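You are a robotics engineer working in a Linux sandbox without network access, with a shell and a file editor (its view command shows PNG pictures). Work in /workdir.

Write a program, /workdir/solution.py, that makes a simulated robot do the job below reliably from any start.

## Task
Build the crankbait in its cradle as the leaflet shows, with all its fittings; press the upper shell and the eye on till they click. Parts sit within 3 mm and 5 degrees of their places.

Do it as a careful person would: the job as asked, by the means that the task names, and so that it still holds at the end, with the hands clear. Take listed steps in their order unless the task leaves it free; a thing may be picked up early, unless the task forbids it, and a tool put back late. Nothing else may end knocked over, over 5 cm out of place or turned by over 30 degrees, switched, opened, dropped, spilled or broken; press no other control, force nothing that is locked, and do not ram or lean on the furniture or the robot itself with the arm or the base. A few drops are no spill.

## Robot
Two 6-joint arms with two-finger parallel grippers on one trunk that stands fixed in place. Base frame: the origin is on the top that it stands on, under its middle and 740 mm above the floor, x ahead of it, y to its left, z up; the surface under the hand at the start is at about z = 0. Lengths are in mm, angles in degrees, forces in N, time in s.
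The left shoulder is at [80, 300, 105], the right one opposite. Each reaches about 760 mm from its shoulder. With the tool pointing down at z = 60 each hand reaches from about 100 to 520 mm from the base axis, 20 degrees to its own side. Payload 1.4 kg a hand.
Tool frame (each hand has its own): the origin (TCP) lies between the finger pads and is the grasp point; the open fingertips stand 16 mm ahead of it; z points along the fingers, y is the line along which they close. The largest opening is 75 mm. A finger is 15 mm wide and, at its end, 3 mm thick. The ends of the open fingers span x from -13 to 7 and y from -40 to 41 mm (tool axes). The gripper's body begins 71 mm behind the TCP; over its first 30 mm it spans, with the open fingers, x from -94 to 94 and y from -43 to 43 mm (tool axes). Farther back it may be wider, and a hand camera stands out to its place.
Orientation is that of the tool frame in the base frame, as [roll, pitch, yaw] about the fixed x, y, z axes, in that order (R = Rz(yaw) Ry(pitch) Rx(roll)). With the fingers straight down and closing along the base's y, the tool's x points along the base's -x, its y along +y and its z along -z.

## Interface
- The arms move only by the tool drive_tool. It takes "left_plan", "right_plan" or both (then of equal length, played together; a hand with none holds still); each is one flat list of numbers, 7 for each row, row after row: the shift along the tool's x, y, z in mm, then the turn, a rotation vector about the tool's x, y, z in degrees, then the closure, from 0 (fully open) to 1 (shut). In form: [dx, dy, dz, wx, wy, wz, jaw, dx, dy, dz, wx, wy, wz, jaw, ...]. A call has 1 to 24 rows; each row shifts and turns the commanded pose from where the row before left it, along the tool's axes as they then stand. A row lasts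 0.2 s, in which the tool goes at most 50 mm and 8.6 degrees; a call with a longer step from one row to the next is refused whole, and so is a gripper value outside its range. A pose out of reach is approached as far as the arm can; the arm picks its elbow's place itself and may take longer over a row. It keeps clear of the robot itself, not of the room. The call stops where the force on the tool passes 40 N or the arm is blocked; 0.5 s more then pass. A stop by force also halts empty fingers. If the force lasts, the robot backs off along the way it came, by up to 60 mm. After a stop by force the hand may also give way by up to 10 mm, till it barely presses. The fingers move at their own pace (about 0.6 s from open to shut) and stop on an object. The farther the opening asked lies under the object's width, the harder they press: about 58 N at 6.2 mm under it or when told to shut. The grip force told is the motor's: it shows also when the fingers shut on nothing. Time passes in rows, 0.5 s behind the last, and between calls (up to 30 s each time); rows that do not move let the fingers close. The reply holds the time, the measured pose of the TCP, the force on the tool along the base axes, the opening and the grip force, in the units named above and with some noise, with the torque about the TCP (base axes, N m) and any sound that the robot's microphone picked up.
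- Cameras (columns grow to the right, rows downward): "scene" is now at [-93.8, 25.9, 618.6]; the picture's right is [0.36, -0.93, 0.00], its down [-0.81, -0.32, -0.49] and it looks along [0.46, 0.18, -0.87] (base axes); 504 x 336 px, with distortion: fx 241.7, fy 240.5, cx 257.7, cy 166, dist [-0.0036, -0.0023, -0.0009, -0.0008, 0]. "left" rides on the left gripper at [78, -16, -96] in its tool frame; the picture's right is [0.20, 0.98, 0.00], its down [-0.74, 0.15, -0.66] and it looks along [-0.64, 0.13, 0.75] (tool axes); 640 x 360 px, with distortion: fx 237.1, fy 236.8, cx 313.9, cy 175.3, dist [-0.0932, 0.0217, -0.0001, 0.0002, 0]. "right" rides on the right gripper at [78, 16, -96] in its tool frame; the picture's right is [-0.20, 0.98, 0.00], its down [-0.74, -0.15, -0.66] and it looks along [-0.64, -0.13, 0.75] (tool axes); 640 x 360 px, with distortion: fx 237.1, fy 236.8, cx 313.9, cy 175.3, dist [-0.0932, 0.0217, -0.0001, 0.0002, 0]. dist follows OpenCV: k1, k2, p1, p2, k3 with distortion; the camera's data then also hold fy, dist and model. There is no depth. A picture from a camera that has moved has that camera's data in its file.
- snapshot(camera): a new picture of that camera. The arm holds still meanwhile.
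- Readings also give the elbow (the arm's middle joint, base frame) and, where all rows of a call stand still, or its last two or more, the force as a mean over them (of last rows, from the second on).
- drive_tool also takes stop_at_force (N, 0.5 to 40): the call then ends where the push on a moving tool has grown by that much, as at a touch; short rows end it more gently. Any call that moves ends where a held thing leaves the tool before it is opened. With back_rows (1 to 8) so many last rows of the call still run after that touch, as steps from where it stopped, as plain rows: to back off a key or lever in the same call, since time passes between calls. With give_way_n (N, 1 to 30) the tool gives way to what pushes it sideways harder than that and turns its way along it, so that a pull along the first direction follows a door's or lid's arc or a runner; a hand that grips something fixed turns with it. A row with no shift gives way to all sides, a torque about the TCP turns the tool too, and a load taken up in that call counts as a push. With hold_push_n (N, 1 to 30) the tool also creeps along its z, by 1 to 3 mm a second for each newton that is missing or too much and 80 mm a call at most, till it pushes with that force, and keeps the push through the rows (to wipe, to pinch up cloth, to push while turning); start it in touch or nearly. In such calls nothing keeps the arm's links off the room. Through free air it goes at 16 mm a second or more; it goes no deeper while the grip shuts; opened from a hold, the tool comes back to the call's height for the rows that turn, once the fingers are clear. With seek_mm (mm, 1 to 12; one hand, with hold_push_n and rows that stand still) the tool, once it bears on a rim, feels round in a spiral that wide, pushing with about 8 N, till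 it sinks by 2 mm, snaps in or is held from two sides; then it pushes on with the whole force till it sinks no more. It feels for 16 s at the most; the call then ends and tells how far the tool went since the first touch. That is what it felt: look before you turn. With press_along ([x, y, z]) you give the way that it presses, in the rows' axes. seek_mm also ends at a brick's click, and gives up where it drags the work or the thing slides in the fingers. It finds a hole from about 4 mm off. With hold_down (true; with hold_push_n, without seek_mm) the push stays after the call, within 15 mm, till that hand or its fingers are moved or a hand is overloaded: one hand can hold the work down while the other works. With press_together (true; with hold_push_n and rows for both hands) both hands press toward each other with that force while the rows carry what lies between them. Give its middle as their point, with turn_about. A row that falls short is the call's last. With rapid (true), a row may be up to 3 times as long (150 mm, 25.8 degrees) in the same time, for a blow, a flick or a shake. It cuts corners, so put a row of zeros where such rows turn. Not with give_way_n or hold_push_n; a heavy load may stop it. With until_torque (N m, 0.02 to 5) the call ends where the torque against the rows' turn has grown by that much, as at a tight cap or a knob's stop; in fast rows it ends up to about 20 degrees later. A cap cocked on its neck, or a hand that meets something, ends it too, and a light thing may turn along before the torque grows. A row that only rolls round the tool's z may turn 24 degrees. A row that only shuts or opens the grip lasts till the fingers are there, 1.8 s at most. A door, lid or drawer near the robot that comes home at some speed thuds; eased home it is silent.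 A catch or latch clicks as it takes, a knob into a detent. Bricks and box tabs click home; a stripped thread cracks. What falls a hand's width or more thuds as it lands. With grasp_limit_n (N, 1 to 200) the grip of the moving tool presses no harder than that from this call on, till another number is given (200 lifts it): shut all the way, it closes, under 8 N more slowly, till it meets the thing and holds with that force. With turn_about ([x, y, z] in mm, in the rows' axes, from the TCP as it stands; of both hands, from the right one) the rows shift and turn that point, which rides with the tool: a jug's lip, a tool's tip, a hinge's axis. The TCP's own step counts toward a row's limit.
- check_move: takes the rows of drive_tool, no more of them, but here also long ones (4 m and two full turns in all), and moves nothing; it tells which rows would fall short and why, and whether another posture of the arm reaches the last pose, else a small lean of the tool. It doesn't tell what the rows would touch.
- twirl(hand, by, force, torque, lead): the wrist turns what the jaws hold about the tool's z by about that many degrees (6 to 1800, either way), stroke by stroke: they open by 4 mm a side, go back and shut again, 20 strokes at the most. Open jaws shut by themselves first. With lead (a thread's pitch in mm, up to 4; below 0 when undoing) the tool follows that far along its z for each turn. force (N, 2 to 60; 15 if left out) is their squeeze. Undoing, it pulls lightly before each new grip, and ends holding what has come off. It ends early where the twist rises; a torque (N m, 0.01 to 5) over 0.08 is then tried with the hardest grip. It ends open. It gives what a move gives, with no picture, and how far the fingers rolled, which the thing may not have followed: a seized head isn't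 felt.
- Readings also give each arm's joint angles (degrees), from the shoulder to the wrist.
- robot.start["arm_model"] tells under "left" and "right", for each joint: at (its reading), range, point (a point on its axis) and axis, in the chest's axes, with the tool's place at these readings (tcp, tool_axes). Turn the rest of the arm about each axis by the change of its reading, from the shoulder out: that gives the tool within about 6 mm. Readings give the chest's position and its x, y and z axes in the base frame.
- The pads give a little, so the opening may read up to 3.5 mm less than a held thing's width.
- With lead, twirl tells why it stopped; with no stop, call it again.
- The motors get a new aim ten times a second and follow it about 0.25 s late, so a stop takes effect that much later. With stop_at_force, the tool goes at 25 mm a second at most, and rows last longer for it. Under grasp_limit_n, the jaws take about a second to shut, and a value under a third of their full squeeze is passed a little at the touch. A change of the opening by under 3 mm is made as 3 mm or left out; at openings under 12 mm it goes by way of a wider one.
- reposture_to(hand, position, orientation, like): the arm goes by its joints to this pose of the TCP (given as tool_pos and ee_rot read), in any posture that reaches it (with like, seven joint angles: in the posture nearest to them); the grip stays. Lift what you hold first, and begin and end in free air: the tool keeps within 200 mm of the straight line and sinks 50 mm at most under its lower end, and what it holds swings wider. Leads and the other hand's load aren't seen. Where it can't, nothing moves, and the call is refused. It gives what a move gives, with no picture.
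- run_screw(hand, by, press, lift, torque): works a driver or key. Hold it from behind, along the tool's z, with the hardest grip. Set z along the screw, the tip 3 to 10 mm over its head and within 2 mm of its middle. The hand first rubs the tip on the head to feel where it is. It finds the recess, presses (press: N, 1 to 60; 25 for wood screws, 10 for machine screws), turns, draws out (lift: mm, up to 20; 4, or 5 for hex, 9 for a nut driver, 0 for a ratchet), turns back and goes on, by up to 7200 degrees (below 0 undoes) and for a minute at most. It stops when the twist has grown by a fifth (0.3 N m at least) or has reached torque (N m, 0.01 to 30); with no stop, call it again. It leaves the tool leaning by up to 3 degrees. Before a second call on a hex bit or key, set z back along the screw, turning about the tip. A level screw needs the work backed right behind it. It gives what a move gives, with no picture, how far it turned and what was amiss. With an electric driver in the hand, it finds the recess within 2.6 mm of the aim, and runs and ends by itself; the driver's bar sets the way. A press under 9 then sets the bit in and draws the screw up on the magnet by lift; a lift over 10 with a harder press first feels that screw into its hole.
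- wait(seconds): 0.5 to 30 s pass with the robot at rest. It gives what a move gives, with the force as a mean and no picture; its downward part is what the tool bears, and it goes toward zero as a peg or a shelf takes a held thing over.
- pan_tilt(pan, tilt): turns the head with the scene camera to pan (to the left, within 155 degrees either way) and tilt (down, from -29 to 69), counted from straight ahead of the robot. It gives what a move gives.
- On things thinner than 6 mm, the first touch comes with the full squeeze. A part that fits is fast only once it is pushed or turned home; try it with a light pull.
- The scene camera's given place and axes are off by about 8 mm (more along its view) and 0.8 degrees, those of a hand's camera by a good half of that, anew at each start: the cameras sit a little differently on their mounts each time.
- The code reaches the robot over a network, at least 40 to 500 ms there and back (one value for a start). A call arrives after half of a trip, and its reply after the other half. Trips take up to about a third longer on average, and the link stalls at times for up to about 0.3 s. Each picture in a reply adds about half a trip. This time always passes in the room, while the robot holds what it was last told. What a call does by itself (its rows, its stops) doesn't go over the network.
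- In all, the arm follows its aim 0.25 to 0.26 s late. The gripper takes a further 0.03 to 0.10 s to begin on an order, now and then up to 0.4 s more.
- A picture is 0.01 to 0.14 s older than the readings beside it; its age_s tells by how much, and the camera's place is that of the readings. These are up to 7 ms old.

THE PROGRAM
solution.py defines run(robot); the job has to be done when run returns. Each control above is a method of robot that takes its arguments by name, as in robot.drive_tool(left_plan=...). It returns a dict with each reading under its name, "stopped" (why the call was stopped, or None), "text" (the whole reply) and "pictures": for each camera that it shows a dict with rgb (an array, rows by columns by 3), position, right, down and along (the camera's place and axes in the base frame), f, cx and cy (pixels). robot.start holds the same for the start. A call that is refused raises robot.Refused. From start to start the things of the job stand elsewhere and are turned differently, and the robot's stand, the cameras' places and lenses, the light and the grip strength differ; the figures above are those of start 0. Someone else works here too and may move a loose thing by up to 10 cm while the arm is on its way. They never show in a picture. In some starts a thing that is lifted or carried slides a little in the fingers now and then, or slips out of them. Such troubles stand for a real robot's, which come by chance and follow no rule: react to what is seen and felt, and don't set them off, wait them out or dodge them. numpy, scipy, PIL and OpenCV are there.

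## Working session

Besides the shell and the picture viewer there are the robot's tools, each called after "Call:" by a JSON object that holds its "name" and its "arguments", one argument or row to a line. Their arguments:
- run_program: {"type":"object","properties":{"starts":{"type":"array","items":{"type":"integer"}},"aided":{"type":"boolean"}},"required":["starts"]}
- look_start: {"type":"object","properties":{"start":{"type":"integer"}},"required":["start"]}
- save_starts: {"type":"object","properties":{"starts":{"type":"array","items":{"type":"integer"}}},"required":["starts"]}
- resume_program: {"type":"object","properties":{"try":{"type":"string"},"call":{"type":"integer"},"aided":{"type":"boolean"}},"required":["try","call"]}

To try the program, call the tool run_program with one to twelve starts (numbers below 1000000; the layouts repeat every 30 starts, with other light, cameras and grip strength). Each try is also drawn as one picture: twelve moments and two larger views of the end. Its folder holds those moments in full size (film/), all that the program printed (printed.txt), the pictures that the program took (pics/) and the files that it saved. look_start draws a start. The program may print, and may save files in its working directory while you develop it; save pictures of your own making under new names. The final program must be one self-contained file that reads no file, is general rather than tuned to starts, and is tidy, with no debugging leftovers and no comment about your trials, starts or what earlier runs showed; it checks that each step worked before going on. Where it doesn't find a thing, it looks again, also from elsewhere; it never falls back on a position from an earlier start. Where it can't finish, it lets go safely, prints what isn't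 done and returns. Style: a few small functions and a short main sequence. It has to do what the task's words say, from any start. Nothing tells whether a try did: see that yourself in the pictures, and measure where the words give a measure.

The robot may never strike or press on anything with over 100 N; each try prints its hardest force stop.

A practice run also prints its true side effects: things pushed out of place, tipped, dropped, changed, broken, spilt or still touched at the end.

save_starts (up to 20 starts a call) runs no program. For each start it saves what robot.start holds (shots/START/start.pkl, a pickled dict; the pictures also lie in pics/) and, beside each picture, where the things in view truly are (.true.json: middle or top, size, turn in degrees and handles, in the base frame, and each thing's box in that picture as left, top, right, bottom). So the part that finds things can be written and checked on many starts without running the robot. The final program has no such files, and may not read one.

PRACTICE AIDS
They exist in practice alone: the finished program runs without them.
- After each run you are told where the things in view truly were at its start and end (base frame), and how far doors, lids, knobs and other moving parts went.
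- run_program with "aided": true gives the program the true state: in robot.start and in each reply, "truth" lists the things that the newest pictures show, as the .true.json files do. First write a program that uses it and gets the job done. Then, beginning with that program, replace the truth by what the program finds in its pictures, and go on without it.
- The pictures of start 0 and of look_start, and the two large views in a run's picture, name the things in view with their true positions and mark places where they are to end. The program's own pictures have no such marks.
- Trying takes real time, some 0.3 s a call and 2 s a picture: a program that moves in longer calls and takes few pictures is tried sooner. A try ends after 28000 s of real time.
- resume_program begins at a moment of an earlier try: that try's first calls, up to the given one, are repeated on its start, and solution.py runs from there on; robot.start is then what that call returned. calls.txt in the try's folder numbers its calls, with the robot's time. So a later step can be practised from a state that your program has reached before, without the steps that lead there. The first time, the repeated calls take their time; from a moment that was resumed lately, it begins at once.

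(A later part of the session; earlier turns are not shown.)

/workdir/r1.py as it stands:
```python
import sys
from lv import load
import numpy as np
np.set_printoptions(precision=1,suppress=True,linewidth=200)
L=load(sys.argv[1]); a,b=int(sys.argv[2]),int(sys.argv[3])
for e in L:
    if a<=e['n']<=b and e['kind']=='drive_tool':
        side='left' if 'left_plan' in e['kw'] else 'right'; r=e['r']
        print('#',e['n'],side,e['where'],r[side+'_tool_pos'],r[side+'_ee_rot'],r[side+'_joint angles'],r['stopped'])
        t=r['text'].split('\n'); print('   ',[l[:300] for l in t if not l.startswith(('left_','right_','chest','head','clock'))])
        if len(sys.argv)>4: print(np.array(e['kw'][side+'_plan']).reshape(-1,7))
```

Call:
{"name": "run_program", "arguments": {
  "starts": [30,31,32,33,41,43,54,36,47,40,56,49],
  "aided": true
}}

```text
start 30: the program ran to its end; ended at 1492 s after 580 calls; force stops 0; side effects: none; picture: runs/025_start30/film.png
truly, at the start (base frame, mm): lure cradle middle [301.0, 139.0, 11.0], turned -46.0 degrees; lower lure shell middle [231.0, 495.0, 19.0], turned 2.0 degrees; ballast weight middle [384.0, -183.0, 22.0], turned 37.0 degrees; rattle capsule middle [368.0, -96.0, 22.0], turned -30.0 degrees; hook hanger middle [303.0, -32.0, 23.0], turned -91.0 degrees; ballast weight middle [474.0, 10.0, 7.0], turned 156.0 degrees; rattle capsule middle [345.0, -185.0, 22.0], turned -15.0 degrees; hook hanger middle [302.0, -81.0, 23.0], turned -91.0 degrees; diving lip middle [371.0, -48.0, 26.0], turned -91.0 degrees; tail fin middle [303.0, -148.0, 23.0], turned -91.0 degrees; upper lure shell middle [409.0, 503.0, 23.0], turned 58.0 degrees; lure eye middle [373.0, -144.0, 22.0], turned -91.0 degrees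; lure shell board middle [348.0, 464.0, 9.0], turned -98.0 degrees; lure fittings board middle [364.0, -99.0, 11.0], turned -91.0 degrees; leaflet middle [595.0, 114.0, 133.0], turned -88.0 degrees; blue t-shirt middle [354.0, 687.0, 30.0], its own corners (two of the hem, then the upper outer ends) [[388.0, 800.0, 3.0], [296.0, 692.0, 2.0], [311.0, 678.0, 14.0], [429.0, 726.0, 1.0]], the middle of its top edge [325.0, 624.0, 5.0], 19% lying open
truly, at the end (base frame, mm): lure cradle middle [301.0, 139.0, 11.0], turned -46.0 degrees; lower lure shell middle [293.0, 149.0, 20.0], turned -47.0 degrees; hook hanger middle [261.0, 144.0, 22.0], turned -47.0 degrees; hook hanger middle [293.0, 116.0, 22.0], turned -47.0 degrees; diving lip middle [224.0, 180.0, 24.0], turned -179.0 degrees; tail fin middle [359.0, 81.0, 22.0], turned -43.0 degrees; upper lure shell middle [293.0, 149.0, 31.0], turned -46.0 degrees; lure eye middle [255.0, 195.0, 40.0], turned -165.0 degrees
#60 lower shell; #98 weight 1; #147 weight 2; #191 rattle 1; work- work- #300 rattle 2; #338 hanger 1; #363 hanger 2; #388 lip; aside hook- #449 fin; hook- #486 upper shell; work-   #539  heard: snap
#540 eye;   #578  heard: snap
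#580 cpu 226 rss ['290']

start 31: the program ran to its end; ended at 1150 s after 504 calls; force stops 0; side effects: none; picture: runs/025_start31/film.png
truly, at the start (base frame, mm): lure cradle middle [360.0, -94.0, 11.0], turned -21.0 degrees; lower lure shell middle [162.0, 161.0, 19.0], turned -152.0 degrees; ballast weight middle [360.0, -420.0, 10.0], turned 92.0 degrees; rattle capsule middle [455.0, -332.0, 22.0], turned -152.0 degrees; hook hanger middle [294.0, -224.0, 23.0], turned -90.0 degrees; ballast weight middle [404.0, -393.0, 10.0], turned -161.0 degrees; rattle capsule middle [387.0, -288.0, 22.0], turned -112.0 degrees; hook hanger middle [294.0, -274.0, 23.0], turned -90.0 degrees; diving lip middle [362.0, -239.0, 26.0], turned -90.0 degrees; tail fin middle [296.0, -341.0, 23.0], turned -90.0 degrees; upper lure shell middle [368.0, 320.0, 19.0], turned 146.0 degrees; lure eye middle [366.0, -335.0, 22.0], turned -90.0 degrees; lure fittings board middle [356.0, -290.0, 11.0], turned -90.0 degrees; lure shell board middle [278.0, 243.0, 9.0], turned -78.0 degrees; blue t-shirt middle [354.0, 487.0, 30.0], its own corners (two of the hem, then the upper outer ends) [[388.0, 600.0, 3.0], [296.0, 492.0, 2.0], [311.0, 478.0, 14.0], [429.0, 526.0, 1.0]], the middle of its top edge [325.0, 424.0, 5.0], 19% lying open; leaflet middle [619.0, -95.0, 133.0], turned -87.0 degrees
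truly, at the end (base frame, mm): lure cradle middle [360.0, -94.0, 11.0], turned -21.0 degrees; lower lure shell middle [348.0, -90.0, 20.0], turned -21.0 degrees; ballast weight middle [343.0, -86.0, 23.0], turned 142.0 degrees; rattle capsule middle [384.0, -100.0, 23.0], turned 87.0 degrees; hook hanger middle [321.0, -108.0, 22.0], turned -21.0 degrees; ballast weight middle [321.0, -77.0, 23.0], turned 43.0 degrees; rattle capsule middle [364.0, -92.0, 23.0], turned 136.0 degrees; hook hanger middle [363.0, -120.0, 22.0], turned -21.0 degrees; diving lip middle [273.0, -91.0, 24.0], turned -154.0 degrees; tail fin middle [437.0, -123.0, 22.0], turned -18.0 degrees; upper lure shell middle [348.0, -90.0, 31.0], turned -21.0 degrees
#80 lower shell; work- #136 weight 1; #171 weight 2; #207 rattle 1; #241 rattle 2; #276 hanger 1; #300 hanger 2; #323 lip; #351 fin; hook- #391 upper shell; aside work-   #470  heard: snap
#471 eye;   #502  heard: snap
#504 cpu 205 rss ['298']

start 32: the program ran to its end; ended at 1292 s after 652 calls; force stops 0; side effects: none; picture: runs/025_start32/film.png
truly, at the start (base frame, mm): lure cradle middle [316.0, 188.0, 11.0], turned -117.0 degrees; lower lure shell middle [424.0, 496.0, 24.0], turned 75.0 degrees; ballast weight middle [376.0, -116.0, 22.0], turned -157.0 degrees; rattle capsule middle [417.0, 14.0, 10.0], turned 39.0 degrees; hook hanger middle [259.0, -65.0, 23.0], turned -89.0 degrees; ballast weight middle [349.0, -130.0, 22.0], turned -98.0 degrees; rattle capsule middle [468.0, -188.0, 10.0], turned 28.0 degrees; diving lip middle [328.0, -79.0, 26.0], turned -89.0 degrees; tail fin middle [264.0, -182.0, 23.0], turned -89.0 degrees; upper lure shell middle [520.0, 481.0, 15.0],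 turned 69.0 degrees; lure shell board middle [394.0, 448.0, 9.0], turned -103.0 degrees; lure fittings board middle [323.0, -130.0, 11.0], turned -89.0 degrees; leaflet middle [605.0, 64.0, 133.0], turned -87.0 degrees; blue t-shirt middle [354.0, 687.0, 30.0], its own corners (two of the hem, then the upper outer ends) [[388.0, 800.0, 3.0], [296.0, 692.0, 2.0], [311.0, 678.0, 14.0], [429.0, 726.0, 1.0]], the middle of its top edge [325.0, 624.0, 5.0], 19% lying open
truly, at the end (base frame, mm): lure cradle middle [316.0, 188.0, 11.0], turned -117.0 degrees; lower lure shell middle [321.0, 199.0, 20.0], turned -116.0 degrees; hook hanger middle [305.0, 228.0, 22.0], turned -116.0 degrees; hook hanger middle [291.0, 187.0, 22.0], turned -116.0 degrees; diving lip middle [327.0, 274.0, 24.0], turned 108.0 degrees; tail fin middle [281.0, 114.0, 22.0], turned -114.0 degrees; upper lure shell middle [321.0, 199.0, 31.0], turned -116.0 degrees; lure eye middle [351.0, 252.0, 40.0], turned 22.0 degrees
#65 lower shell; #104 weight 1; work- #158 weight 2; #195 rattle 1; the rattle 1 is not where it was; trying again
#252 rattle 2; #288 hanger 1; hook- #330 hanger 2; #355 lip; #381 fin; hook- seat- seat- #463 upper shell; work- work-   #550  heard: snap
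#551 eye; the eye is not where it was; trying again
seat-   #650  heard: snap
#652 cpu 227 rss ['295']

start 33: the program ran to its end; ended at 1063 s after 487 calls; force stops 0; side effects: none; picture: runs/025_start33/film.png
truly, at the start (base frame, mm): lure cradle middle [354.0, -40.0, 11.0], turned -4.0 degrees; lower lure shell middle [149.0, 185.0, 22.0], turned -86.0 degrees; ballast weight middle [231.0, -311.0, 10.0], turned -148.0 degrees; rattle capsule middle [450.0, -390.0, 10.0], turned 90.0 degrees; hook hanger middle [319.0, -178.0, 23.0], turned -96.0 degrees; ballast weight middle [354.0, -202.0, 22.0], turned 48.0 degrees; rattle capsule middle [441.0, -253.0, 22.0], turned -84.0 degrees; hook hanger middle [314.0, -228.0, 23.0], turned -96.0 degrees; diving lip middle [385.0, -200.0, 26.0], turned -96.0 degrees; tail fin middle [309.0, -294.0, 23.0], turned -96.0 degrees; upper lure shell middle [345.0, 208.0, 23.0], turned 109.0 degrees; lure eye middle [379.0, -296.0, 22.0], turned -96.0 degrees; lure fittings board middle [374.0, -250.0, 11.0], turned -96.0 degrees; lure shell board middle [264.0, 216.0, 9.0], turned -113.0 degrees; blue t-shirt middle [354.0, 487.0, 30.0], its own corners (two of the hem, then the upper outer ends) [[388.0, 600.0, 3.0], [296.0, 492.0, 2.0], [311.0, 478.0, 14.0], [429.0, 526.0, 1.0]], the middle of its top edge [325.0, 424.0, 5.0], 19% lying open; leaflet middle [614.0, -121.0, 133.0], turned -91.0 degrees
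truly, at the end (base frame, mm): lure cradle middle [354.0, -40.0, 11.0], turned -4.0 degrees; lower lure shell middle [342.0, -39.0, 20.0], turned -3.0 degrees; ballast weight middle [312.0, -35.0, 23.0], turned 77.0 degrees; rattle capsule middle [357.0, -35.0, 23.0], turned 77.0 degrees; hook hanger middle [322.0, -65.0, 22.0], turned -2.0 degrees; ballast weight middle [335.0, -36.0, 23.0], turned -59.0 degrees; rattle capsule middle [378.0, -37.0, 23.0], turned 40.0 degrees; hook hanger middle [365.0, -62.0, 22.0], turned -2.0 degrees; diving lip middle [271.0, -63.0, 24.0], turned -137.0 degrees; tail fin middle [436.0, -43.0, 22.0], turned -3.0 degrees; upper lure shell middle [342.0, -39.0, 31.0], turned -3.0 degrees; lure eye middle [282.0, -32.0, 40.0], turned 134.0 degrees
#70 lower shell; #107 weight 1; #146 weight 2; #219 rattle 1; #252 rattle 2; #285 hanger 1; #308 hanger 2; #331 lip; #355 fin; #378 upper shell; aside   #449  heard: snap
#450 eye;   #485  heard: snap
#487 cpu 202 rss ['276']

start 41: the program ran to its end; ended at 983 s after 472 calls; force stops 0; side effects: none; picture: runs/025_start41/film.png
truly, at the start (base frame, mm): lure cradle middle [336.0, 149.0, 11.0], turned 0.0 degrees; lower lure shell middle [270.0, 478.0, 15.0], turned 101.0 degrees; ballast weight middle [333.0, -12.0, 10.0], turned -179.0 degrees; rattle capsule middle [378.0, -71.0, 22.0], turned 156.0 degrees; hook hanger middle [288.0, -37.0, 23.0], turned -99.0 degrees; ballast weight middle [228.0, -67.0, 7.0], turned 79.0 degrees; rattle capsule middle [483.0, -97.0, 10.0], turned -139.0 degrees; hook hanger middle [280.0, -87.0, 23.0], turned -99.0 degrees; diving lip middle [353.0, -62.0, 26.0], turned -99.0 degrees; tail fin middle [273.0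, -153.0, 23.0], turned -99.0 degrees; upper lure shell middle [508.0, 490.0, 17.0], turned 107.0 degrees; lure eye middle [343.0, -158.0, 22.0], turned -99.0 degrees; lure shell board middle [399.0, 461.0, 9.0], turned -91.0 degrees; lure fittings board middle [339.0, -112.0, 11.0], turned -99.0 degrees; leaflet middle [621.0, 170.0, 133.0], turned -92.0 degrees; blue t-shirt middle [354.0, 687.0, 30.0], its own corners (two of the hem, then the upper outer ends) [[388.0, 800.0, 3.0], [296.0, 692.0, 2.0], [311.0, 678.0, 14.0], [429.0, 726.0, 1.0]], the middle of its top edge [325.0, 624.0, 5.0], 19% lying open
truly, at the end (base frame, mm): lure cradle middle [336.0, 149.0, 11.0], turned 0.0 degrees; lower lure shell middle [324.0, 149.0, 20.0], turned 1.0 degrees; hook hanger middle [305.0, 122.0, 22.0], turned 1.0 degrees; hook hanger middle [349.0, 127.0, 22.0], turned 2.0 degrees; diving lip middle [254.0, 121.0, 24.0], turned -132.0 degrees; tail fin middle [418.0, 151.0, 22.0], turned 2.0 degrees; upper lure shell middle [324.0, 149.0, 31.0], turned 1.0 degrees; lure eye middle [264.0, 152.0, 40.0], turned 167.0 degrees
#64 lower shell; #100 weight 1; #137 weight 2; #172 rattle 1; #208 rattle 2; the rattle 2 is not where it was; trying again
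#269 hanger 1; #296 hanger 2; #320 lip; #345 fin; #375 upper shell; rake no hand can move the upper shell; trying again
  #433  heard: snap
#434 eye;   #470  heard: snap
#472 cpu 187 rss ['307']

start 43: the program ran to its end; ended at 2150 s after 850 calls; force stops 0; side effects: none; picture: runs/025_start43/film.png
truly, at the start (base frame, mm): lure cradle middle [292.0, 168.0, 11.0], turned -52.0 degrees; lower lure shell middle [161.0, 548.0, 10.0], turned -108.0 degrees; ballast weight middle [469.0, -120.0, 10.0], turned 115.0 degrees; rattle capsule middle [391.0, -66.0, 22.0], turned 133.0 degrees; hook hanger middle [275.0, -11.0, 23.0], turned -103.0 degrees; ballast weight middle [479.0, -45.0, 10.0], turned 100.0 degrees; rattle capsule middle [214.0, -15.0, 5.0], turned 78.0 degrees; hook hanger middle [264.0, -60.0, 23.0], turned -103.0 degrees; diving lip middle [338.0, -41.0, 26.0], turned -103.0 degrees; tail fin middle [251.0, -125.0, 23.0], turned -103.0 degrees; upper lure shell middle [381.0, 461.0, 18.0], turned 113.0 degrees; leaflet middle [614.0, 199.0, 133.0], turned -88.0 degrees; lure shell board middle [263.0, 450.0, 9.0], turned -111.0 degrees; lure fittings board middle [321.0, -89.0, 11.0], turned -103.0 degrees; blue t-shirt middle [354.0, 687.0, 30.0], its own corners (two of the hem, then the upper outer ends) [[388.0, 800.0, 3.0], [296.0, 692.0, 2.0], [311.0, 678.0, 14.0], [429.0, 726.0, 1.0]], the middle of its top edge [325.0, 624.0, 5.0], 19% lying open
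truly, at the end (base frame, mm): lure cradle middle [291.0, 167.0, 11.0], turned -53.0 degrees; lower lure shell middle [284.0, 177.0, 20.0], turned -53.0 degrees; ballast weight middle [268.0, 202.0, 23.0], turned 138.0 degrees; hook hanger middle [246.0, 172.0, 20.0], turned -48.0 degrees; ballast weight middle [281.0, 184.0, 23.0], turned 120.0 degrees; hook hanger middle [280.0, 144.0, 22.0], turned -53.0 degrees; diving lip middle [285.0, 106.0, 1.0], turned -31.0 degrees; tail fin middle [251.0, -125.0, 23.0], turned -103.0 degrees; upper lure shell middle [381.0, 461.0, 18.0], turned 113.0 degrees; lure eye middle [321.0, -136.0, 22.0], turned -103.0 degrees; lure shell board middle [263.0, 450.0, 9.0], turned -111.0 degrees; lure fittings board middle [321.0, -89.0, 11.0], turned -103.0 degrees; leaflet middle [614.0, 199.0, 133.0], turned -88.0 degrees
#64 lower shell; the fingers did not get down to the lower shell; trying again
aside #191 weight 1; #225 weight 2; #262 rattle 1; the fingers did not get down to the rattle 1; trying again
aside #340 rattle 2; #375 hanger 1; hook- hook- #421 hanger 2; #444 lip; hook- the left arm does not reach there; trying again
aside hook- hook- hook- aside #523 lower shell; #527 lip; the fingers missed the lip; trying again
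rake no hand can move the lip; trying again
the fingers missed the lip; trying again
the lip is not to be found; trying again
seat- seat- the left arm was stopped on its way; trying again
the lip is not to be found; trying again
#752 lower shell; #756 lip; seat- seat- seat- cap
#850 cpu 540 rss ['292']

start 54: the program ran to its end; ended at 933 s after 448 calls; force stops 0; side effects: none; picture: runs/025_start54/film.png
truly, at the start (base frame, mm): lure cradle middle [322.0, 142.0, 11.0], turned 95.0 degrees; lower lure shell middle [177.0, 282.0, 10.0], turned -83.0 degrees; ballast weight middle [143.0, -61.0, 10.0], turned 37.0 degrees; rattle capsule middle [295.0, -27.0, 22.0], turned 55.0 degrees; hook hanger middle [194.0, -24.0, 23.0], turned -90.0 degrees; ballast weight middle [304.0, -88.0, 22.0], turned -166.0 degrees; rattle capsule middle [376.0, -33.0, 10.0], turned 9.0 degrees; hook hanger middle [194.0, -74.0, 23.0], turned -90.0 degrees; diving lip middle [262.0, -39.0, 26.0], turned -90.0 degrees; tail fin middle [196.0, -141.0, 23.0], turned -90.0 degrees; upper lure shell middle [276.0, 470.0, 22.0], turned 105.0 degrees; lure eye middle [266.0, -135.0, 22.0], turned -90.0 degrees; lure shell board middle [273.0, 420.0, 9.0], turned -72.0 degrees; leaflet middle [527.0, 71.0, 133.0], turned -89.0 degrees; lure fittings board middle [256.0, -90.0, 11.0], turned -90.0 degrees; blue t-shirt middle [254.0, 687.0, 30.0], its own corners (two of the hem, then the upper outer ends) [[288.0, 800.0, 3.0], [196.0, 692.0, 2.0], [211.0, 678.0, 14.0], [329.0, 726.0, 1.0]], the middle of its top edge [225.0, 624.0, 5.0], 19% lying open
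truly, at the end (base frame, mm): lure cradle middle [322.0, 142.0, 11.0], turned 95.0 degrees; lower lure shell middle [323.0, 130.0, 20.0], turned 96.0 degrees; hook hanger middle [352.0, 114.0, 22.0], turned 96.0 degrees; hook hanger middle [343.0, 156.0, 22.0], turned 96.0 degrees; diving lip middle [357.0, 63.0, 24.0], turned -40.0 degrees; tail fin middle [313.0, 224.0, 22.0], turned 96.0 degrees; upper lure shell middle [323.0, 130.0, 31.0], turned 96.0 degrees
#65 lower shell; #101 weight 1; #137 weight 2; #176 rattle 1; #213 rattle 2; #251 hanger 1; #280 hanger 2; #309 lip; #333 fin; #362 upper shell;   #406  heard: snap
#407 eye;   #445  heard: snap
#448 cpu 150 rss ['242']

start 36: the program ran to its end; ended at 2045 s after 840 calls; force stops 0; side effects: none; picture: runs/025_start36/film.png
truly, at the start (base frame, mm): lure cradle middle [317.0, -150.0, 11.0], turned 40.0 degrees; lower lure shell middle [138.0, 102.0, 10.0], turned 85.0 degrees; ballast weight middle [386.0, -399.0, 22.0], turned -68.0 degrees; rattle capsule middle [351.0, -392.0, 22.0], turned 168.0 degrees; hook hanger middle [307.0, -338.0, 23.0], turned -88.0 degrees; ballast weight middle [484.0, -468.0, 10.0], turned -74.0 degrees; hook hanger middle [309.0, -388.0, 23.0], turned -88.0 degrees; diving lip middle [376.0, -350.0, 26.0], turned -88.0 degrees; tail fin middle [314.0, -454.0, 23.0], turned -88.0 degrees; upper lure shell middle [367.0, 210.0, 19.0], turned -37.0 degrees; lure eye middle [384.0, -446.0, 22.0], turned -88.0 degrees; blue t-shirt middle [354.0, 387.0, 30.0], its own corners (two of the hem, then the upper outer ends) [[388.0, 500.0, 3.0], [296.0, 392.0, 2.0], [311.0, 378.0, 14.0], [429.0, 426.0, 1.0]], the middle of its top edge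 [325.0, 324.0, 5.0], 19% lying open; lure fittings board middle [372.0, -401.0, 11.0], turned -88.0 degrees; leaflet middle [598.0, -223.0, 133.0], turned -90.0 degrees; lure shell board middle [267.0, 154.0, 9.0], turned -89.0 degrees; striped lure body middle [443.0, 640.0, 36.0], turned -90.0 degrees
truly, at the end (base frame, mm): lure cradle middle [317.0, -150.0, 11.0], turned 40.0 degrees; lower lure shell middle [308.0, -158.0, 20.0], turned 41.0 degrees; diving lip middle [273.0, -224.0, 24.0], turned -93.0 degrees; tail fin middle [227.0, -1.0, 1.0], turned -2.0 degrees; upper lure shell middle [367.0, 210.0, 19.0], turned -37.0 degrees
#78 lower shell; the fingers did not get down to the lower shell; trying again
aside #401 weight 1; #434 weight 2; the fingers missed the weight 2; trying again
#527 rattle 1; #560 rattle 2; #597 hanger 1; #625 hanger 2; #651 lip; #683 fin; hook- hook- hook- aside #733 lower shell; #737 fin; hook- hook- hook- aside #786 lower shell; #790 fin; hook- hook- hook- aside Stopped: the lower shell would not go in. Not done: lower shell, fin, upper shell, eye
#840 cpu 465 rss ['303']

start 47: the program ran to its end; ended at 1427 s after 560 calls; force stops 12, the hardest at 53 N; side effects: wire prop10 was pushed out of place; picture: runs/025_start47/film.png
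truly, at the start (base frame, mm): lure cradle middle [359.0, -131.0, 11.0], turned 6.0 degrees; lower lure shell middle [194.0, 42.0, 19.0], turned 42.0 degrees; ballast weight middle [479.0, -434.0, 22.0], turned 165.0 degrees; rattle capsule middle [455.0, -290.0, 10.0], turned -98.0 degrees; hook hanger middle [320.0, -373.0, 23.0], turned -92.0 degrees; ballast weight middle [419.0, -428.0, 22.0], turned -172.0 degrees; rattle capsule middle [239.0, -380.0, 10.0], turned 156.0 degrees; hook hanger middle [318.0, -423.0, 23.0], turned -92.0 degrees; diving lip middle [387.0, -390.0, 26.0], turned -92.0 degrees; tail fin middle [318.0, -490.0, 23.0], turned -92.0 degrees; upper lure shell middle [394.0, 127.0, 19.0], turned 112.0 degrees; lure eye middle [388.0, -486.0, 22.0], turned -92.0 degrees; blue t-shirt middle [354.0, 387.0, 30.0], its own corners (two of the hem, then the upper outer ends) [[388.0, 500.0, 3.0], [296.0, 392.0, 2.0], [311.0, 378.0, 14.0], [429.0, 426.0, 1.0]], the middle of its top edge [325.0, 324.0, 5.0], 19% lying open; lure fittings board middle [380.0, -441.0, 11.0], turned -92.0 degrees; lure shell board middle [300.0, 135.0, 9.0], turned -79.0 degrees; leaflet middle [617.0, -136.0, 133.0], turned -92.0 degrees
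truly, at the end (base frame, mm): lure cradle middle [359.0, -131.0, 11.0], turned 6.0 degrees; lower lure shell middle [346.0, -132.0, 20.0], turned 7.0 degrees; ballast weight middle [328.0, -126.0, 34.0], turned -99.0 degrees; hook hanger middle [320.0, -373.0, 23.0], turned -92.0 degrees; ballast weight middle [316.0, -134.0, 23.0], turned -121.0 degrees; rattle capsule middle [239.0, -380.0, 10.0], turned 156.0 degrees; hook hanger middle [318.0, -423.0, 23.0], turned -92.0 degrees; diving lip middle [387.0, -390.0, 26.0], turned -92.0 degrees; tail fin middle [318.0, -490.0, 23.0], turned -92.0 degrees; upper lure shell middle [394.0, 127.0, 19.0], turned 112.0 degrees
#75 lower shell; #113 weight 1; #151 weight 2;   #169 (left hand): the force on the tool passed i
the left arm was stopped on its way; trying again
  #172 (left hand): the force on the tool passed i
the left arm was stopped on its way; trying again
  #175 (left hand): the force on the tool passed i
the left arm was stopped on its way; trying again
  #178 (left hand): the force on the tool passed i
the left arm was stopped on its way; trying again
  #181 (left hand): the arm was blocked (hand on s
the left arm was stopped on its way; trying again
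  #184 (left hand): the force on the tool passed i
the left arm was stopped on its way; trying again
  #187 (left hand): the arm was blocked; the comma
the weight 2 slipped out; trying again
seat- work- work- work- seat- no hand can move the weight 2; trying again
#449 lower shell; #453 weight 2;   #518 (left hand): the force on the tool passed i
the left arm was stopped on its way; trying again
  #521 (left hand): the force on the tool passed i
the left arm was stopped on its way; trying again
  #524 (left hand): the arm was blocked (hand on s
the left arm was stopped on its way; trying again
  #527 (left hand): the force on the tool passed i
the left arm was stopped on its way; trying again
  #530 (left hand): the arm was blocked (hand on s
the left arm was stopped on its way; trying again
  #533 (left hand): the force on the tool passed i
the left arm was stopped on its way; trying again
  #536 (left hand): the held thing left the tool; 
the weight 2 slipped out; trying again
  #552 (left hand): the force on the tool passed i
the left arm was stopped on its way; trying again
  #555 (left hand): the force on the tool passed i
the left arm was stopped on its way; trying again
Stopped: the weight 2 would not go in. Not done: weight 2, rattle 1, rattle 2, hanger 1, hanger 2, lip, fin, upper shell, eye
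  #558 (left hand): the force on the tool passed i
#560 cpu 295 rss ['325']

start 40: the program ran to its end; ended at 1568 s after 752 calls; force stops 2, the hardest at 40 N; side effects: none; picture: runs/025_start40/film.png
truly, at the start (base frame, mm): lure cradle middle [329.0, 202.0, 11.0], turned -169.0 degrees; lower lure shell middle [126.0, 475.0, 17.0], turned 72.0 degrees; ballast weight middle [199.0, -28.0, 10.0], turned 83.0 degrees; rattle capsule middle [426.0, -112.0, 10.0], turned -13.0 degrees; hook hanger middle [244.0, 26.0, 23.0], turned -90.0 degrees; ballast weight middle [191.0, 15.0, 10.0], turned -106.0 degrees; rattle capsule middle [396.0, -28.0, 22.0], turned 63.0 degrees; hook hanger middle [244.0, -24.0, 23.0], turned -90.0 degrees; diving lip middle [312.0, 11.0, 26.0], turned -90.0 degrees; tail fin middle [246.0, -91.0, 23.0], turned -90.0 degrees; upper lure shell middle [347.0, 449.0, 19.0], turned 100.0 degrees; leaflet middle [576.0, 220.0, 133.0], turned -90.0 degrees; lure shell board middle [250.0, 478.0, 9.0], turned -86.0 degrees; lure fittings board middle [306.0, -40.0, 11.0], turned -90.0 degrees
truly, at the end (base frame, mm): lure cradle middle [329.0, 202.0, 11.0], turned -169.0 degrees; hook hanger middle [353.0, 235.0, 22.0], turned -168.0 degrees; hook hanger middle [312.0, 221.0, 22.0], turned -167.0 degrees; diving lip middle [404.0, 245.0, 24.0], turned 55.0 degrees; tail fin middle [248.0, 184.0, 22.0], turned -169.0 degrees; upper lure shell middle [340.0, 204.0, 31.0], turned -168.0 degrees; lure eye middle [400.0, 213.0, 40.0], turned -89.0 degrees
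  #60 (right hand): the force on the tool passed 
  #68  (right hand): the force on the tool passed
#68 lower shell; aside the fingers did not get down to the lower shell; trying again
aside #168 weight 1; #207 weight 2; #239 rattle 1; aside #305 rattle 2; #341 hanger 1; #373 hanger 2; #402 lip; hook- #438 fin; #470 upper shell;   #515  heard: snap
#516 eye; seat- seat- seat- seat- seat- seat- the eye is not where it was; trying again
seat- seat- seat- the fingers missed the eye; trying again
seat-   #750  heard: snap
#752 cpu 311 rss ['313']

start 56: the program ran to its end; ended at 1004 s after 452 calls; force stops 0; side effects: none; picture: runs/025_start56/film.png
truly, at the start (base frame, mm): lure cradle middle [276.0, 199.0, 11.0], turned -13.0 degrees; lower lure shell middle [257.0, 358.0, 24.0], turned 174.0 degrees; ballast weight middle [272.0, -45.0, 22.0], turned 3.0 degrees; rattle capsule middle [272.0, -163.0, 22.0], turned -11.0 degrees; hook hanger middle [236.0, -9.0, 23.0], turned -99.0 degrees; ballast weight middle [180.0, -77.0, 10.0], turned -29.0 degrees; rattle capsule middle [345.0, -84.0, 22.0], turned 111.0 degrees; hook hanger middle [229.0, -59.0, 23.0], turned -99.0 degrees; diving lip middle [302.0, -35.0, 26.0], turned -99.0 degrees; tail fin middle [221.0, -125.0, 23.0], turned -99.0 degrees; upper lure shell middle [409.0, 391.0, 24.0], turned -74.0 degrees; lure shell board middle [331.0, 415.0, 9.0], turned -77.0 degrees; leaflet middle [580.0, 179.0, 133.0], turned -91.0 degrees; lure fittings board middle [288.0, -84.0, 11.0], turned -99.0 degrees; blue t-shirt middle [304.0, 687.0, 30.0], its own corners (two of the hem, then the upper outer ends) [[338.0, 800.0, 3.0], [246.0, 692.0, 2.0], [261.0, 678.0, 14.0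], [379.0, 726.0, 1.0]], the middle of its top edge [275.0, 624.0, 5.0], 19% lying open
truly, at the end (base frame, mm): lure cradle middle [276.0, 199.0, 11.0], turned -13.0 degrees; lower lure shell middle [264.0, 202.0, 20.0], turned -12.0 degrees; hook hanger middle [239.0, 180.0, 22.0], turned -13.0 degrees; hook hanger middle [283.0, 175.0, 22.0], turned -12.0 degrees; diving lip middle [188.0, 190.0, 24.0], turned -148.0 degrees; tail fin middle [356.0, 182.0, 22.0], turned -12.0 degrees; upper lure shell middle [264.0, 202.0, 31.0], turned -13.0 degrees; lure eye middle [206.0, 219.0, 40.0], turned 62.0 degrees
#58 lower shell; aside #117 weight 1; #153 weight 2; #186 rattle 1; #218 rattle 2; #252 hanger 1; #276 hanger 2; #300 lip; #326 fin; #357 upper shell; work-   #416  heard: snap
#417 eye;   #450  heard: snap
#452 cpu 166 rss ['276']

start 49: the program ran to its end; ended at 1807 s after 783 calls; force stops 0; side effects: none; picture: runs/025_start49/film.png
truly, at the start (base frame, mm): lure cradle middle [401.0, 131.0, 11.0], turned 59.0 degrees; lower lure shell middle [265.0, 388.0, 17.0], turned 118.0 degrees; ballast weight middle [435.0, -235.0, 10.0], turned 7.0 degrees; ballast weight middle [421.0, -188.0, 22.0], turned 7.0 degrees; hook hanger middle [301.0, -119.0, 23.0], turned -91.0 degrees; diving lip middle [370.0, -85.0, 26.0], turned -91.0 degrees; tail fin middle [303.0, -186.0, 23.0], turned -91.0 degrees; upper lure shell middle [490.0, 431.0, 16.0], turned 117.0 degrees; lure eye middle [373.0, -181.0, 22.0], turned -91.0 degrees; lure shell board middle [384.0, 390.0, 9.0], turned -79.0 degrees; lure fittings board middle [363.0, -136.0, 11.0], turned -91.0 degrees; leaflet middle [629.0, 60.0, 133.0], turned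 -91.0 degrees; blue t-shirt middle [354.0, 637.0, 30.0], its own corners (two of the hem, then the upper outer ends) [[388.0, 750.0, 3.0], [296.0, 642.0, 2.0], [311.0, 628.0, 14.0], [429.0, 676.0, 1.0]], the middle of its top edge [325.0, 574.0, 5.0], 19% lying open
truly, at the end (base frame, mm): lure cradle middle [401.0, 131.0, 11.0], turned 59.0 degrees; lower lure shell middle [395.0, 122.0, 19.0], turned 59.0 degrees; ballast weight middle [390.0, 117.0, 23.0], turned -24.0 degrees; hook hanger middle [408.0, 92.0, 22.0], turned 59.0 degrees; ballast weight middle [378.0, 98.0, 23.0], turned 35.0 degrees; diving lip middle [284.0, -45.0, 1.0], turned -34.0 degrees; tail fin middle [305.0, -209.0, 23.0], turned -84.0 degrees; upper lure shell middle [490.0, 431.0, 16.0], turned 117.0 degrees
the cradle is not to be found; trying again
#152 lower shell; #185 weight 1; #219 weight 2; #255 rattle 1; #287 rattle 2; #325 hanger 1; aside #380 hanger 2; aside #428 lip; hook- hook- hook- aside #483 lower shell; #488 lip; the fingers missed the lip; trying again
rake no hand can move the lip; trying again
rake the fingers missed the lip; trying again
rake no hand can move the lip; trying again
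  #663 (right hand): the held thing left the tool;
the lip slipped out; trying again
#664 lower shell; #671 lip; rake no hand can move the lip; trying again
rake rake rake rake rake rake rake rake Stopped: the lip would not go in. Not done: lip, fin, upper shell, eye
#783 cpu 381 rss ['265']
```

```bash
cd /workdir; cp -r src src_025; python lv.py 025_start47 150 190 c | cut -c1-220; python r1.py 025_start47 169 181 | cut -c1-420
```

```text
     #150 drive_tool right 19 t 375.2 [319.6, -137.9, 106.8] F [-1.2, 0.4, -0.2] open 24.7 0.0 
#151 weight 1 view<seated<g r tip [ 319.  -133.6   92.2] o24.7 F-0.2 cbl fit [ 318.8 -134.8   13.5] y8.2 t3.4 s0.98 n140 true [316, -134, 23] y-118 t0
  >> seated True
     #152 drive_tool right 15 t 381.2 [300.8, -387.1, 544.9] F [0.1, -0.2, 2.3] open 24.7 0.1 
     #153 reposture_to left 0 t 382.4 [305.7, 388.8, 542.3] F [-0.1, -0.3, -2.1] open 25.0 0.1 
     #154 drive_tool left 16 t 386.6 [283.5, 639.8, 96.7] F [1.8, 1.4, 1.4] open 25.0 0.0 
#155 weight 2 view<examine<find l tip [268.6 643.5  76.8] o25.0 F1.4  fit [237.4 654.2   8. ] y-0.2 t1.4 s0.98 n48 true [316, -134, 23] y-118 t0
     #156 drive_tool left 24 t 393.4 [254.5, 642.3, 85.7] F [2.2, 2.7, 0.6] open 25.0 0.1 
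     #157 drive_tool left 1 t 394.6 [254.5, 648.4, 87.3] F [1.7, 1.8, -0.8] open 25.0 0.1 
#158 weight 2 view<examine<find l tip [242.3 648.9  70.3] o25.0 F-0.8  fit [235.8 653.5  12.2] y-0.1 t3.6 s0.63 n48 true [316, -134, 23] y-118 t0
     #159 drive_tool left 1 t 397.0 [254.5, 648.3, 87.0] F [0.6, 2.0, 0.7] open 25.0 0.1 
     #160 drive_tool left 6 t 399.2 [236.4, 652.8, 67.1] F [0.6, 1.1, 0.4] open 25.0 0.0 
#161 weight 2 refit<pick<advance l tip [236.5 652.3  56.8] o25.0 F0.4  fit [236.7 653.1  12. ] y164.9 t0.0 s1.00 n48 true [316, -134, 23] y-118 t0
     #162 drive_tool left 13 t 403.5 [236.0, 653.0, 51.5] F [0.2, -1.0, -0.6] open 25.0 0.0 
#163 weight 2 refit<pick<advance l tip [236.4 652.9  41.4] o25.0 F-0.6  fit [237.1 652.3  12. ] y164.9 t0.0 s1.00 n48 true [316, -134, 23] y-118 t0
     #164 drive_tool left 6 t 406.4 [236.1, 652.3, 34.6] F [0.1, 0.0, 0.0] open 25.0 0.0 
     #165 drive_tool left 1 t 407.7 [235.4, 652.5, 34.7] F [-1.4, 2.1, 0.8] open 14.0 43.0 
#166 weight 2 pick<advance<advance l tip [236.3 652.   24.1] o14.0 F0.8  
     #167 drive_tool left 7 t 410.7 [234.9, 653.1, 37.6] F [3.6, -5.5, -12.9] open 14.0 42.3 
#168 weight 2 track<pick<advance l tip [234.6 652.   26.5] o14.0 F-12.9  fit [236.2 649.5  13.2] y168.5 t9.9 s0.45 n109 true [316, -134, 23] y-118 t0
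     #169 drive_tool left 24 t 413.5 [235.5, 653.5, 37.4] F [0.1, -3.8, -2.7] open 14.0 43.1 stopped in row 4 (left hand): the force on the tool passed its limit at 40 N (the readings are from after the stop); the comman
     #170 drive_tool left 7 t 415.8 [236.2, 653.5, 40.0] F [6.3, -1.8, -17.7] open 14.0 42.4 
     #171 reposture_to left 0 t 417.2 [236.3, 653.4, 39.6] F [3.8, -1.9, -15.4] open 14.0 42.0 
     #172 drive_tool left 24 t 418.9 [237.3, 654.2, 39.6] F [-1.6, -3.7, -4.1] open 14.0 42.1 stopped in row 4 (left hand): the force on the tool passed its limit at 40 N (the readings are from after the stop); the comma
     #173 drive_tool left 7 t 421.2 [237.5, 653.6, 41.6] F [4.0, -3.4, -18.4] open 13.9 42.0 
     #174 reposture_to left 0 t 422.5 [237.8, 653.4, 41.3] F [2.3, -0.1, -14.2] open 13.9 41.3 
     #175 drive_tool left 24 t 424.3 [239.1, 654.7, 41.7] F [-2.1, -5.3, -8.0] open 13.9 42.2 stopped in row 4 (left hand): the force on the tool passed its limit at 40 N (the readings are from after the stop); the comma
     #176 drive_tool left 7 t 426.6 [239.2, 653.5, 43.0] F [2.3, -2.9, -17.9] open 13.9 40.9 
     #177 reposture_to left 0 t 428.0 [239.4, 653.3, 42.7] F [1.4, -0.2, -16.1] open 13.9 40.8 
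     #178 drive_tool left 24 t 429.8 [240.3, 654.5, 42.8] F [-1.7, -4.0, -6.9] open 13.7 40.2 stopped in row 4 (left hand): the force on the tool passed its limit at 40 N (the readings are from after the stop); the comma
     #179 drive_tool left 7 t 432.1 [240.5, 653.8, 44.5] F [2.8, -0.3, -17.8] open 13.7 39.9 
     #180 reposture_to left 0 t 433.5 [240.5, 653.7, 44.0] F [2.2, 2.2, -15.1] open 13.7 40.0 
     #181 drive_tool left 24 t 435.3 [241.5, 654.7, 44.6] F [-1.4, -4.7, -8.3] open 13.3 39.0 stopped in row 4 (left hand): the arm was blocked (hand on something outside); the commanded pose is now the measured one
     #182 drive_tool left 7 t 437.7 [241.3, 653.6, 45.9] F [0.8, -4.0, -20.1] open 13.3 38.5 
     #183 reposture_to left 0 t 442.6 [241.5, 653.4, 45.5] F [0.3, -0.1, -13.4] open 13.3 38.8 
     #184 drive_tool left 24 t 444.4 [242.5, 653.9, 45.5] F [-2.2, -3.0, -7.4] open 13.1 37.3 stopped in row 4 (left hand): the force on the tool passed its limit at 40 N (the readings are from after the stop); the comma
     #185 drive_tool left 7 t 446.7 [242.7, 653.4, 47.2] F [0.7, -4.3, -19.3] open 13.1 37.2 
     #186 reposture_to left 0 t 451.4 [242.6, 653.4, 46.8] F [0.6, -0.5, -16.1] open 13.1 38.1 
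     #187 drive_tool left 24 t 453.2 [251.9, 658.5, 52.4] F [1.0, 0.8, -3.0] open 0.0 41.5 stopped in row 4 (left hand): the arm was blocked; the commanded pose is now the measured one
     #188 drive_tool left 7 t 455.5 [247.8, 650.7, 96.8] F [0.8, 1.4, 1.1] open 0.0 41.8 
     #189 reposture_to left 0 t 457.0 [249.9, 654.2, 89.7] F [1.0, 0.1, -0.4] open 0.0 41.3 
     #190 drive_tool left 3 t 458.7 [236.6, 670.2, 83.7] F [0.8, -1.2, -0.2] open 0.0 41.5 
# 169 left swing<travel [235.5, 653.5, 37.4] [-175.2, -10.7, -20.6] [-74.5, 25.8, 0.0, 95.7, 54.6, 79.0, 85.7] stopped in row 4 (left hand): the force on the tool passed its limit at 40 N (the readings are from after the stop); the commanded pose is now the measured one
    ["left joints allow a turn about the tool's z of: [210.0, -30.0]", 'stops so far: 1, the hardest at 40 N', 'stopped in row 4 (left hand): the force on the tool passed its limit at 40 N (the readings are from after the stop); the commanded pose is now the measured one']
# 170 left move<rise [236.2, 653.5, 40.0] [-177.1, -8.3, -21.0] [-73.4, 27.0, 0.0, 92.4, 58.2, 81.5, 86.0] None
    ["left joints allow a turn about the tool's z of: [210.0, -30.0]", 'stops so far: 1, the hardest at 40 N']
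# 172 left swing<travel [237.3, 654.2, 39.6] [-174.3, -5.8, -21.6] [-72.3, 24.6, 0.0, 95.6, 54.4, 83.8, 86.7] stopped in row 4 (left hand): the force on the tool passed its limit at 40 N (the readings are from after the stop); the commanded pose is now the measured one
    ["left joints allow a turn about the tool's z of: [210.0, -30.0]", 'stops so far: 2, the hardest at 40 N', 'stopped in row 4 (left hand): the force on the tool passed its limit at 40 N (the readings are from after the stop); the commanded pose is now the measured one']
# 173 left move<rise [237.5, 653.6, 41.6] [-176.4, -4.6, -22.0] [-71.8, 26.3, 0.0, 92.3, 58.2, 85.1, 86.5] None
    ["left joints allow a turn about the tool's z of: [210.0, -30.0]", 'stops so far: 2, the hardest at 40 N']
# 175 left swing<travel [239.1, 654.7, 41.7] [-174.1, -1.2, -22.7] [-70.2, 24.3, 0.0, 94.5, 55.3, 88.5, 87.3] stopped in row 4 (left hand): the force on the tool passed its limit at 40 N (the readings are from after the stop); the commanded pose is now the measured one
    ["left joints allow a turn about the tool's z of: [210.0, -30.0]", 'stops so far: 3, the hardest at 40 N', 'stopped in row 4 (left hand): the force on the tool passed its limit at 40 N (the readings are from after the stop); the commanded pose is now the measured one']
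# 176 left move<rise [239.2, 653.5, 43.0] [-176.4, -0.6, -23.1] [-69.9, 26.1, 0.0, 91.4, 59.0, 89.2, 87.1] None
    ["left joints allow a turn about the tool's z of: [210.0, -30.0]", 'stops so far: 3, the hardest at 40 N']
# 178 left swing<travel [240.3, 654.5, 42.8] [-174.8, 2.2, -23.7] [-68.5, 24.9, 0.0, 92.8, 57.1, 92.0, 87.6] stopped in row 4 (left hand): the force on the tool passed its limit at 40 N (the readings are from after the stop); the commanded pose is now the measured one
    ["left joints allow a turn about the tool's z of: [210.0, -30.0]", 'stops so far: 4, the hardest at 40 N', 'stopped in row 4 (left hand): the force on the tool passed its limit at 40 N (the readings are from after the stop); the commanded pose is now the measured one']
# 179 left move<rise [240.5, 653.8, 44.5] [-177.5, 2.6, -24.2] [-68.2, 27.1, 0.0, 89.0, 61.4, 92.5, 87.4] None
    ["left joints allow a turn about the tool's z of: [210.0, -30.0]", 'stops so far: 4, the hardest at 40 N']
# 181 left swing<travel [241.5, 654.7, 44.6] [-174.5, 5.4, -25.0] [-67.0, 24.6, 0.0, 92.4, 57.3, 95.2, 87.4] stopped in row 4 (left hand): the arm was blocked (hand on something outside); the commanded pose is now the measured one
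    ["left joints allow a turn about the tool's z of: [210.0, -30.0]", 'stops so far: 5, the hardest at 40 N', 'stopped in row 4 (left hand): the arm was blocked (hand on something outside); the commanded pose is now the measured one']
```

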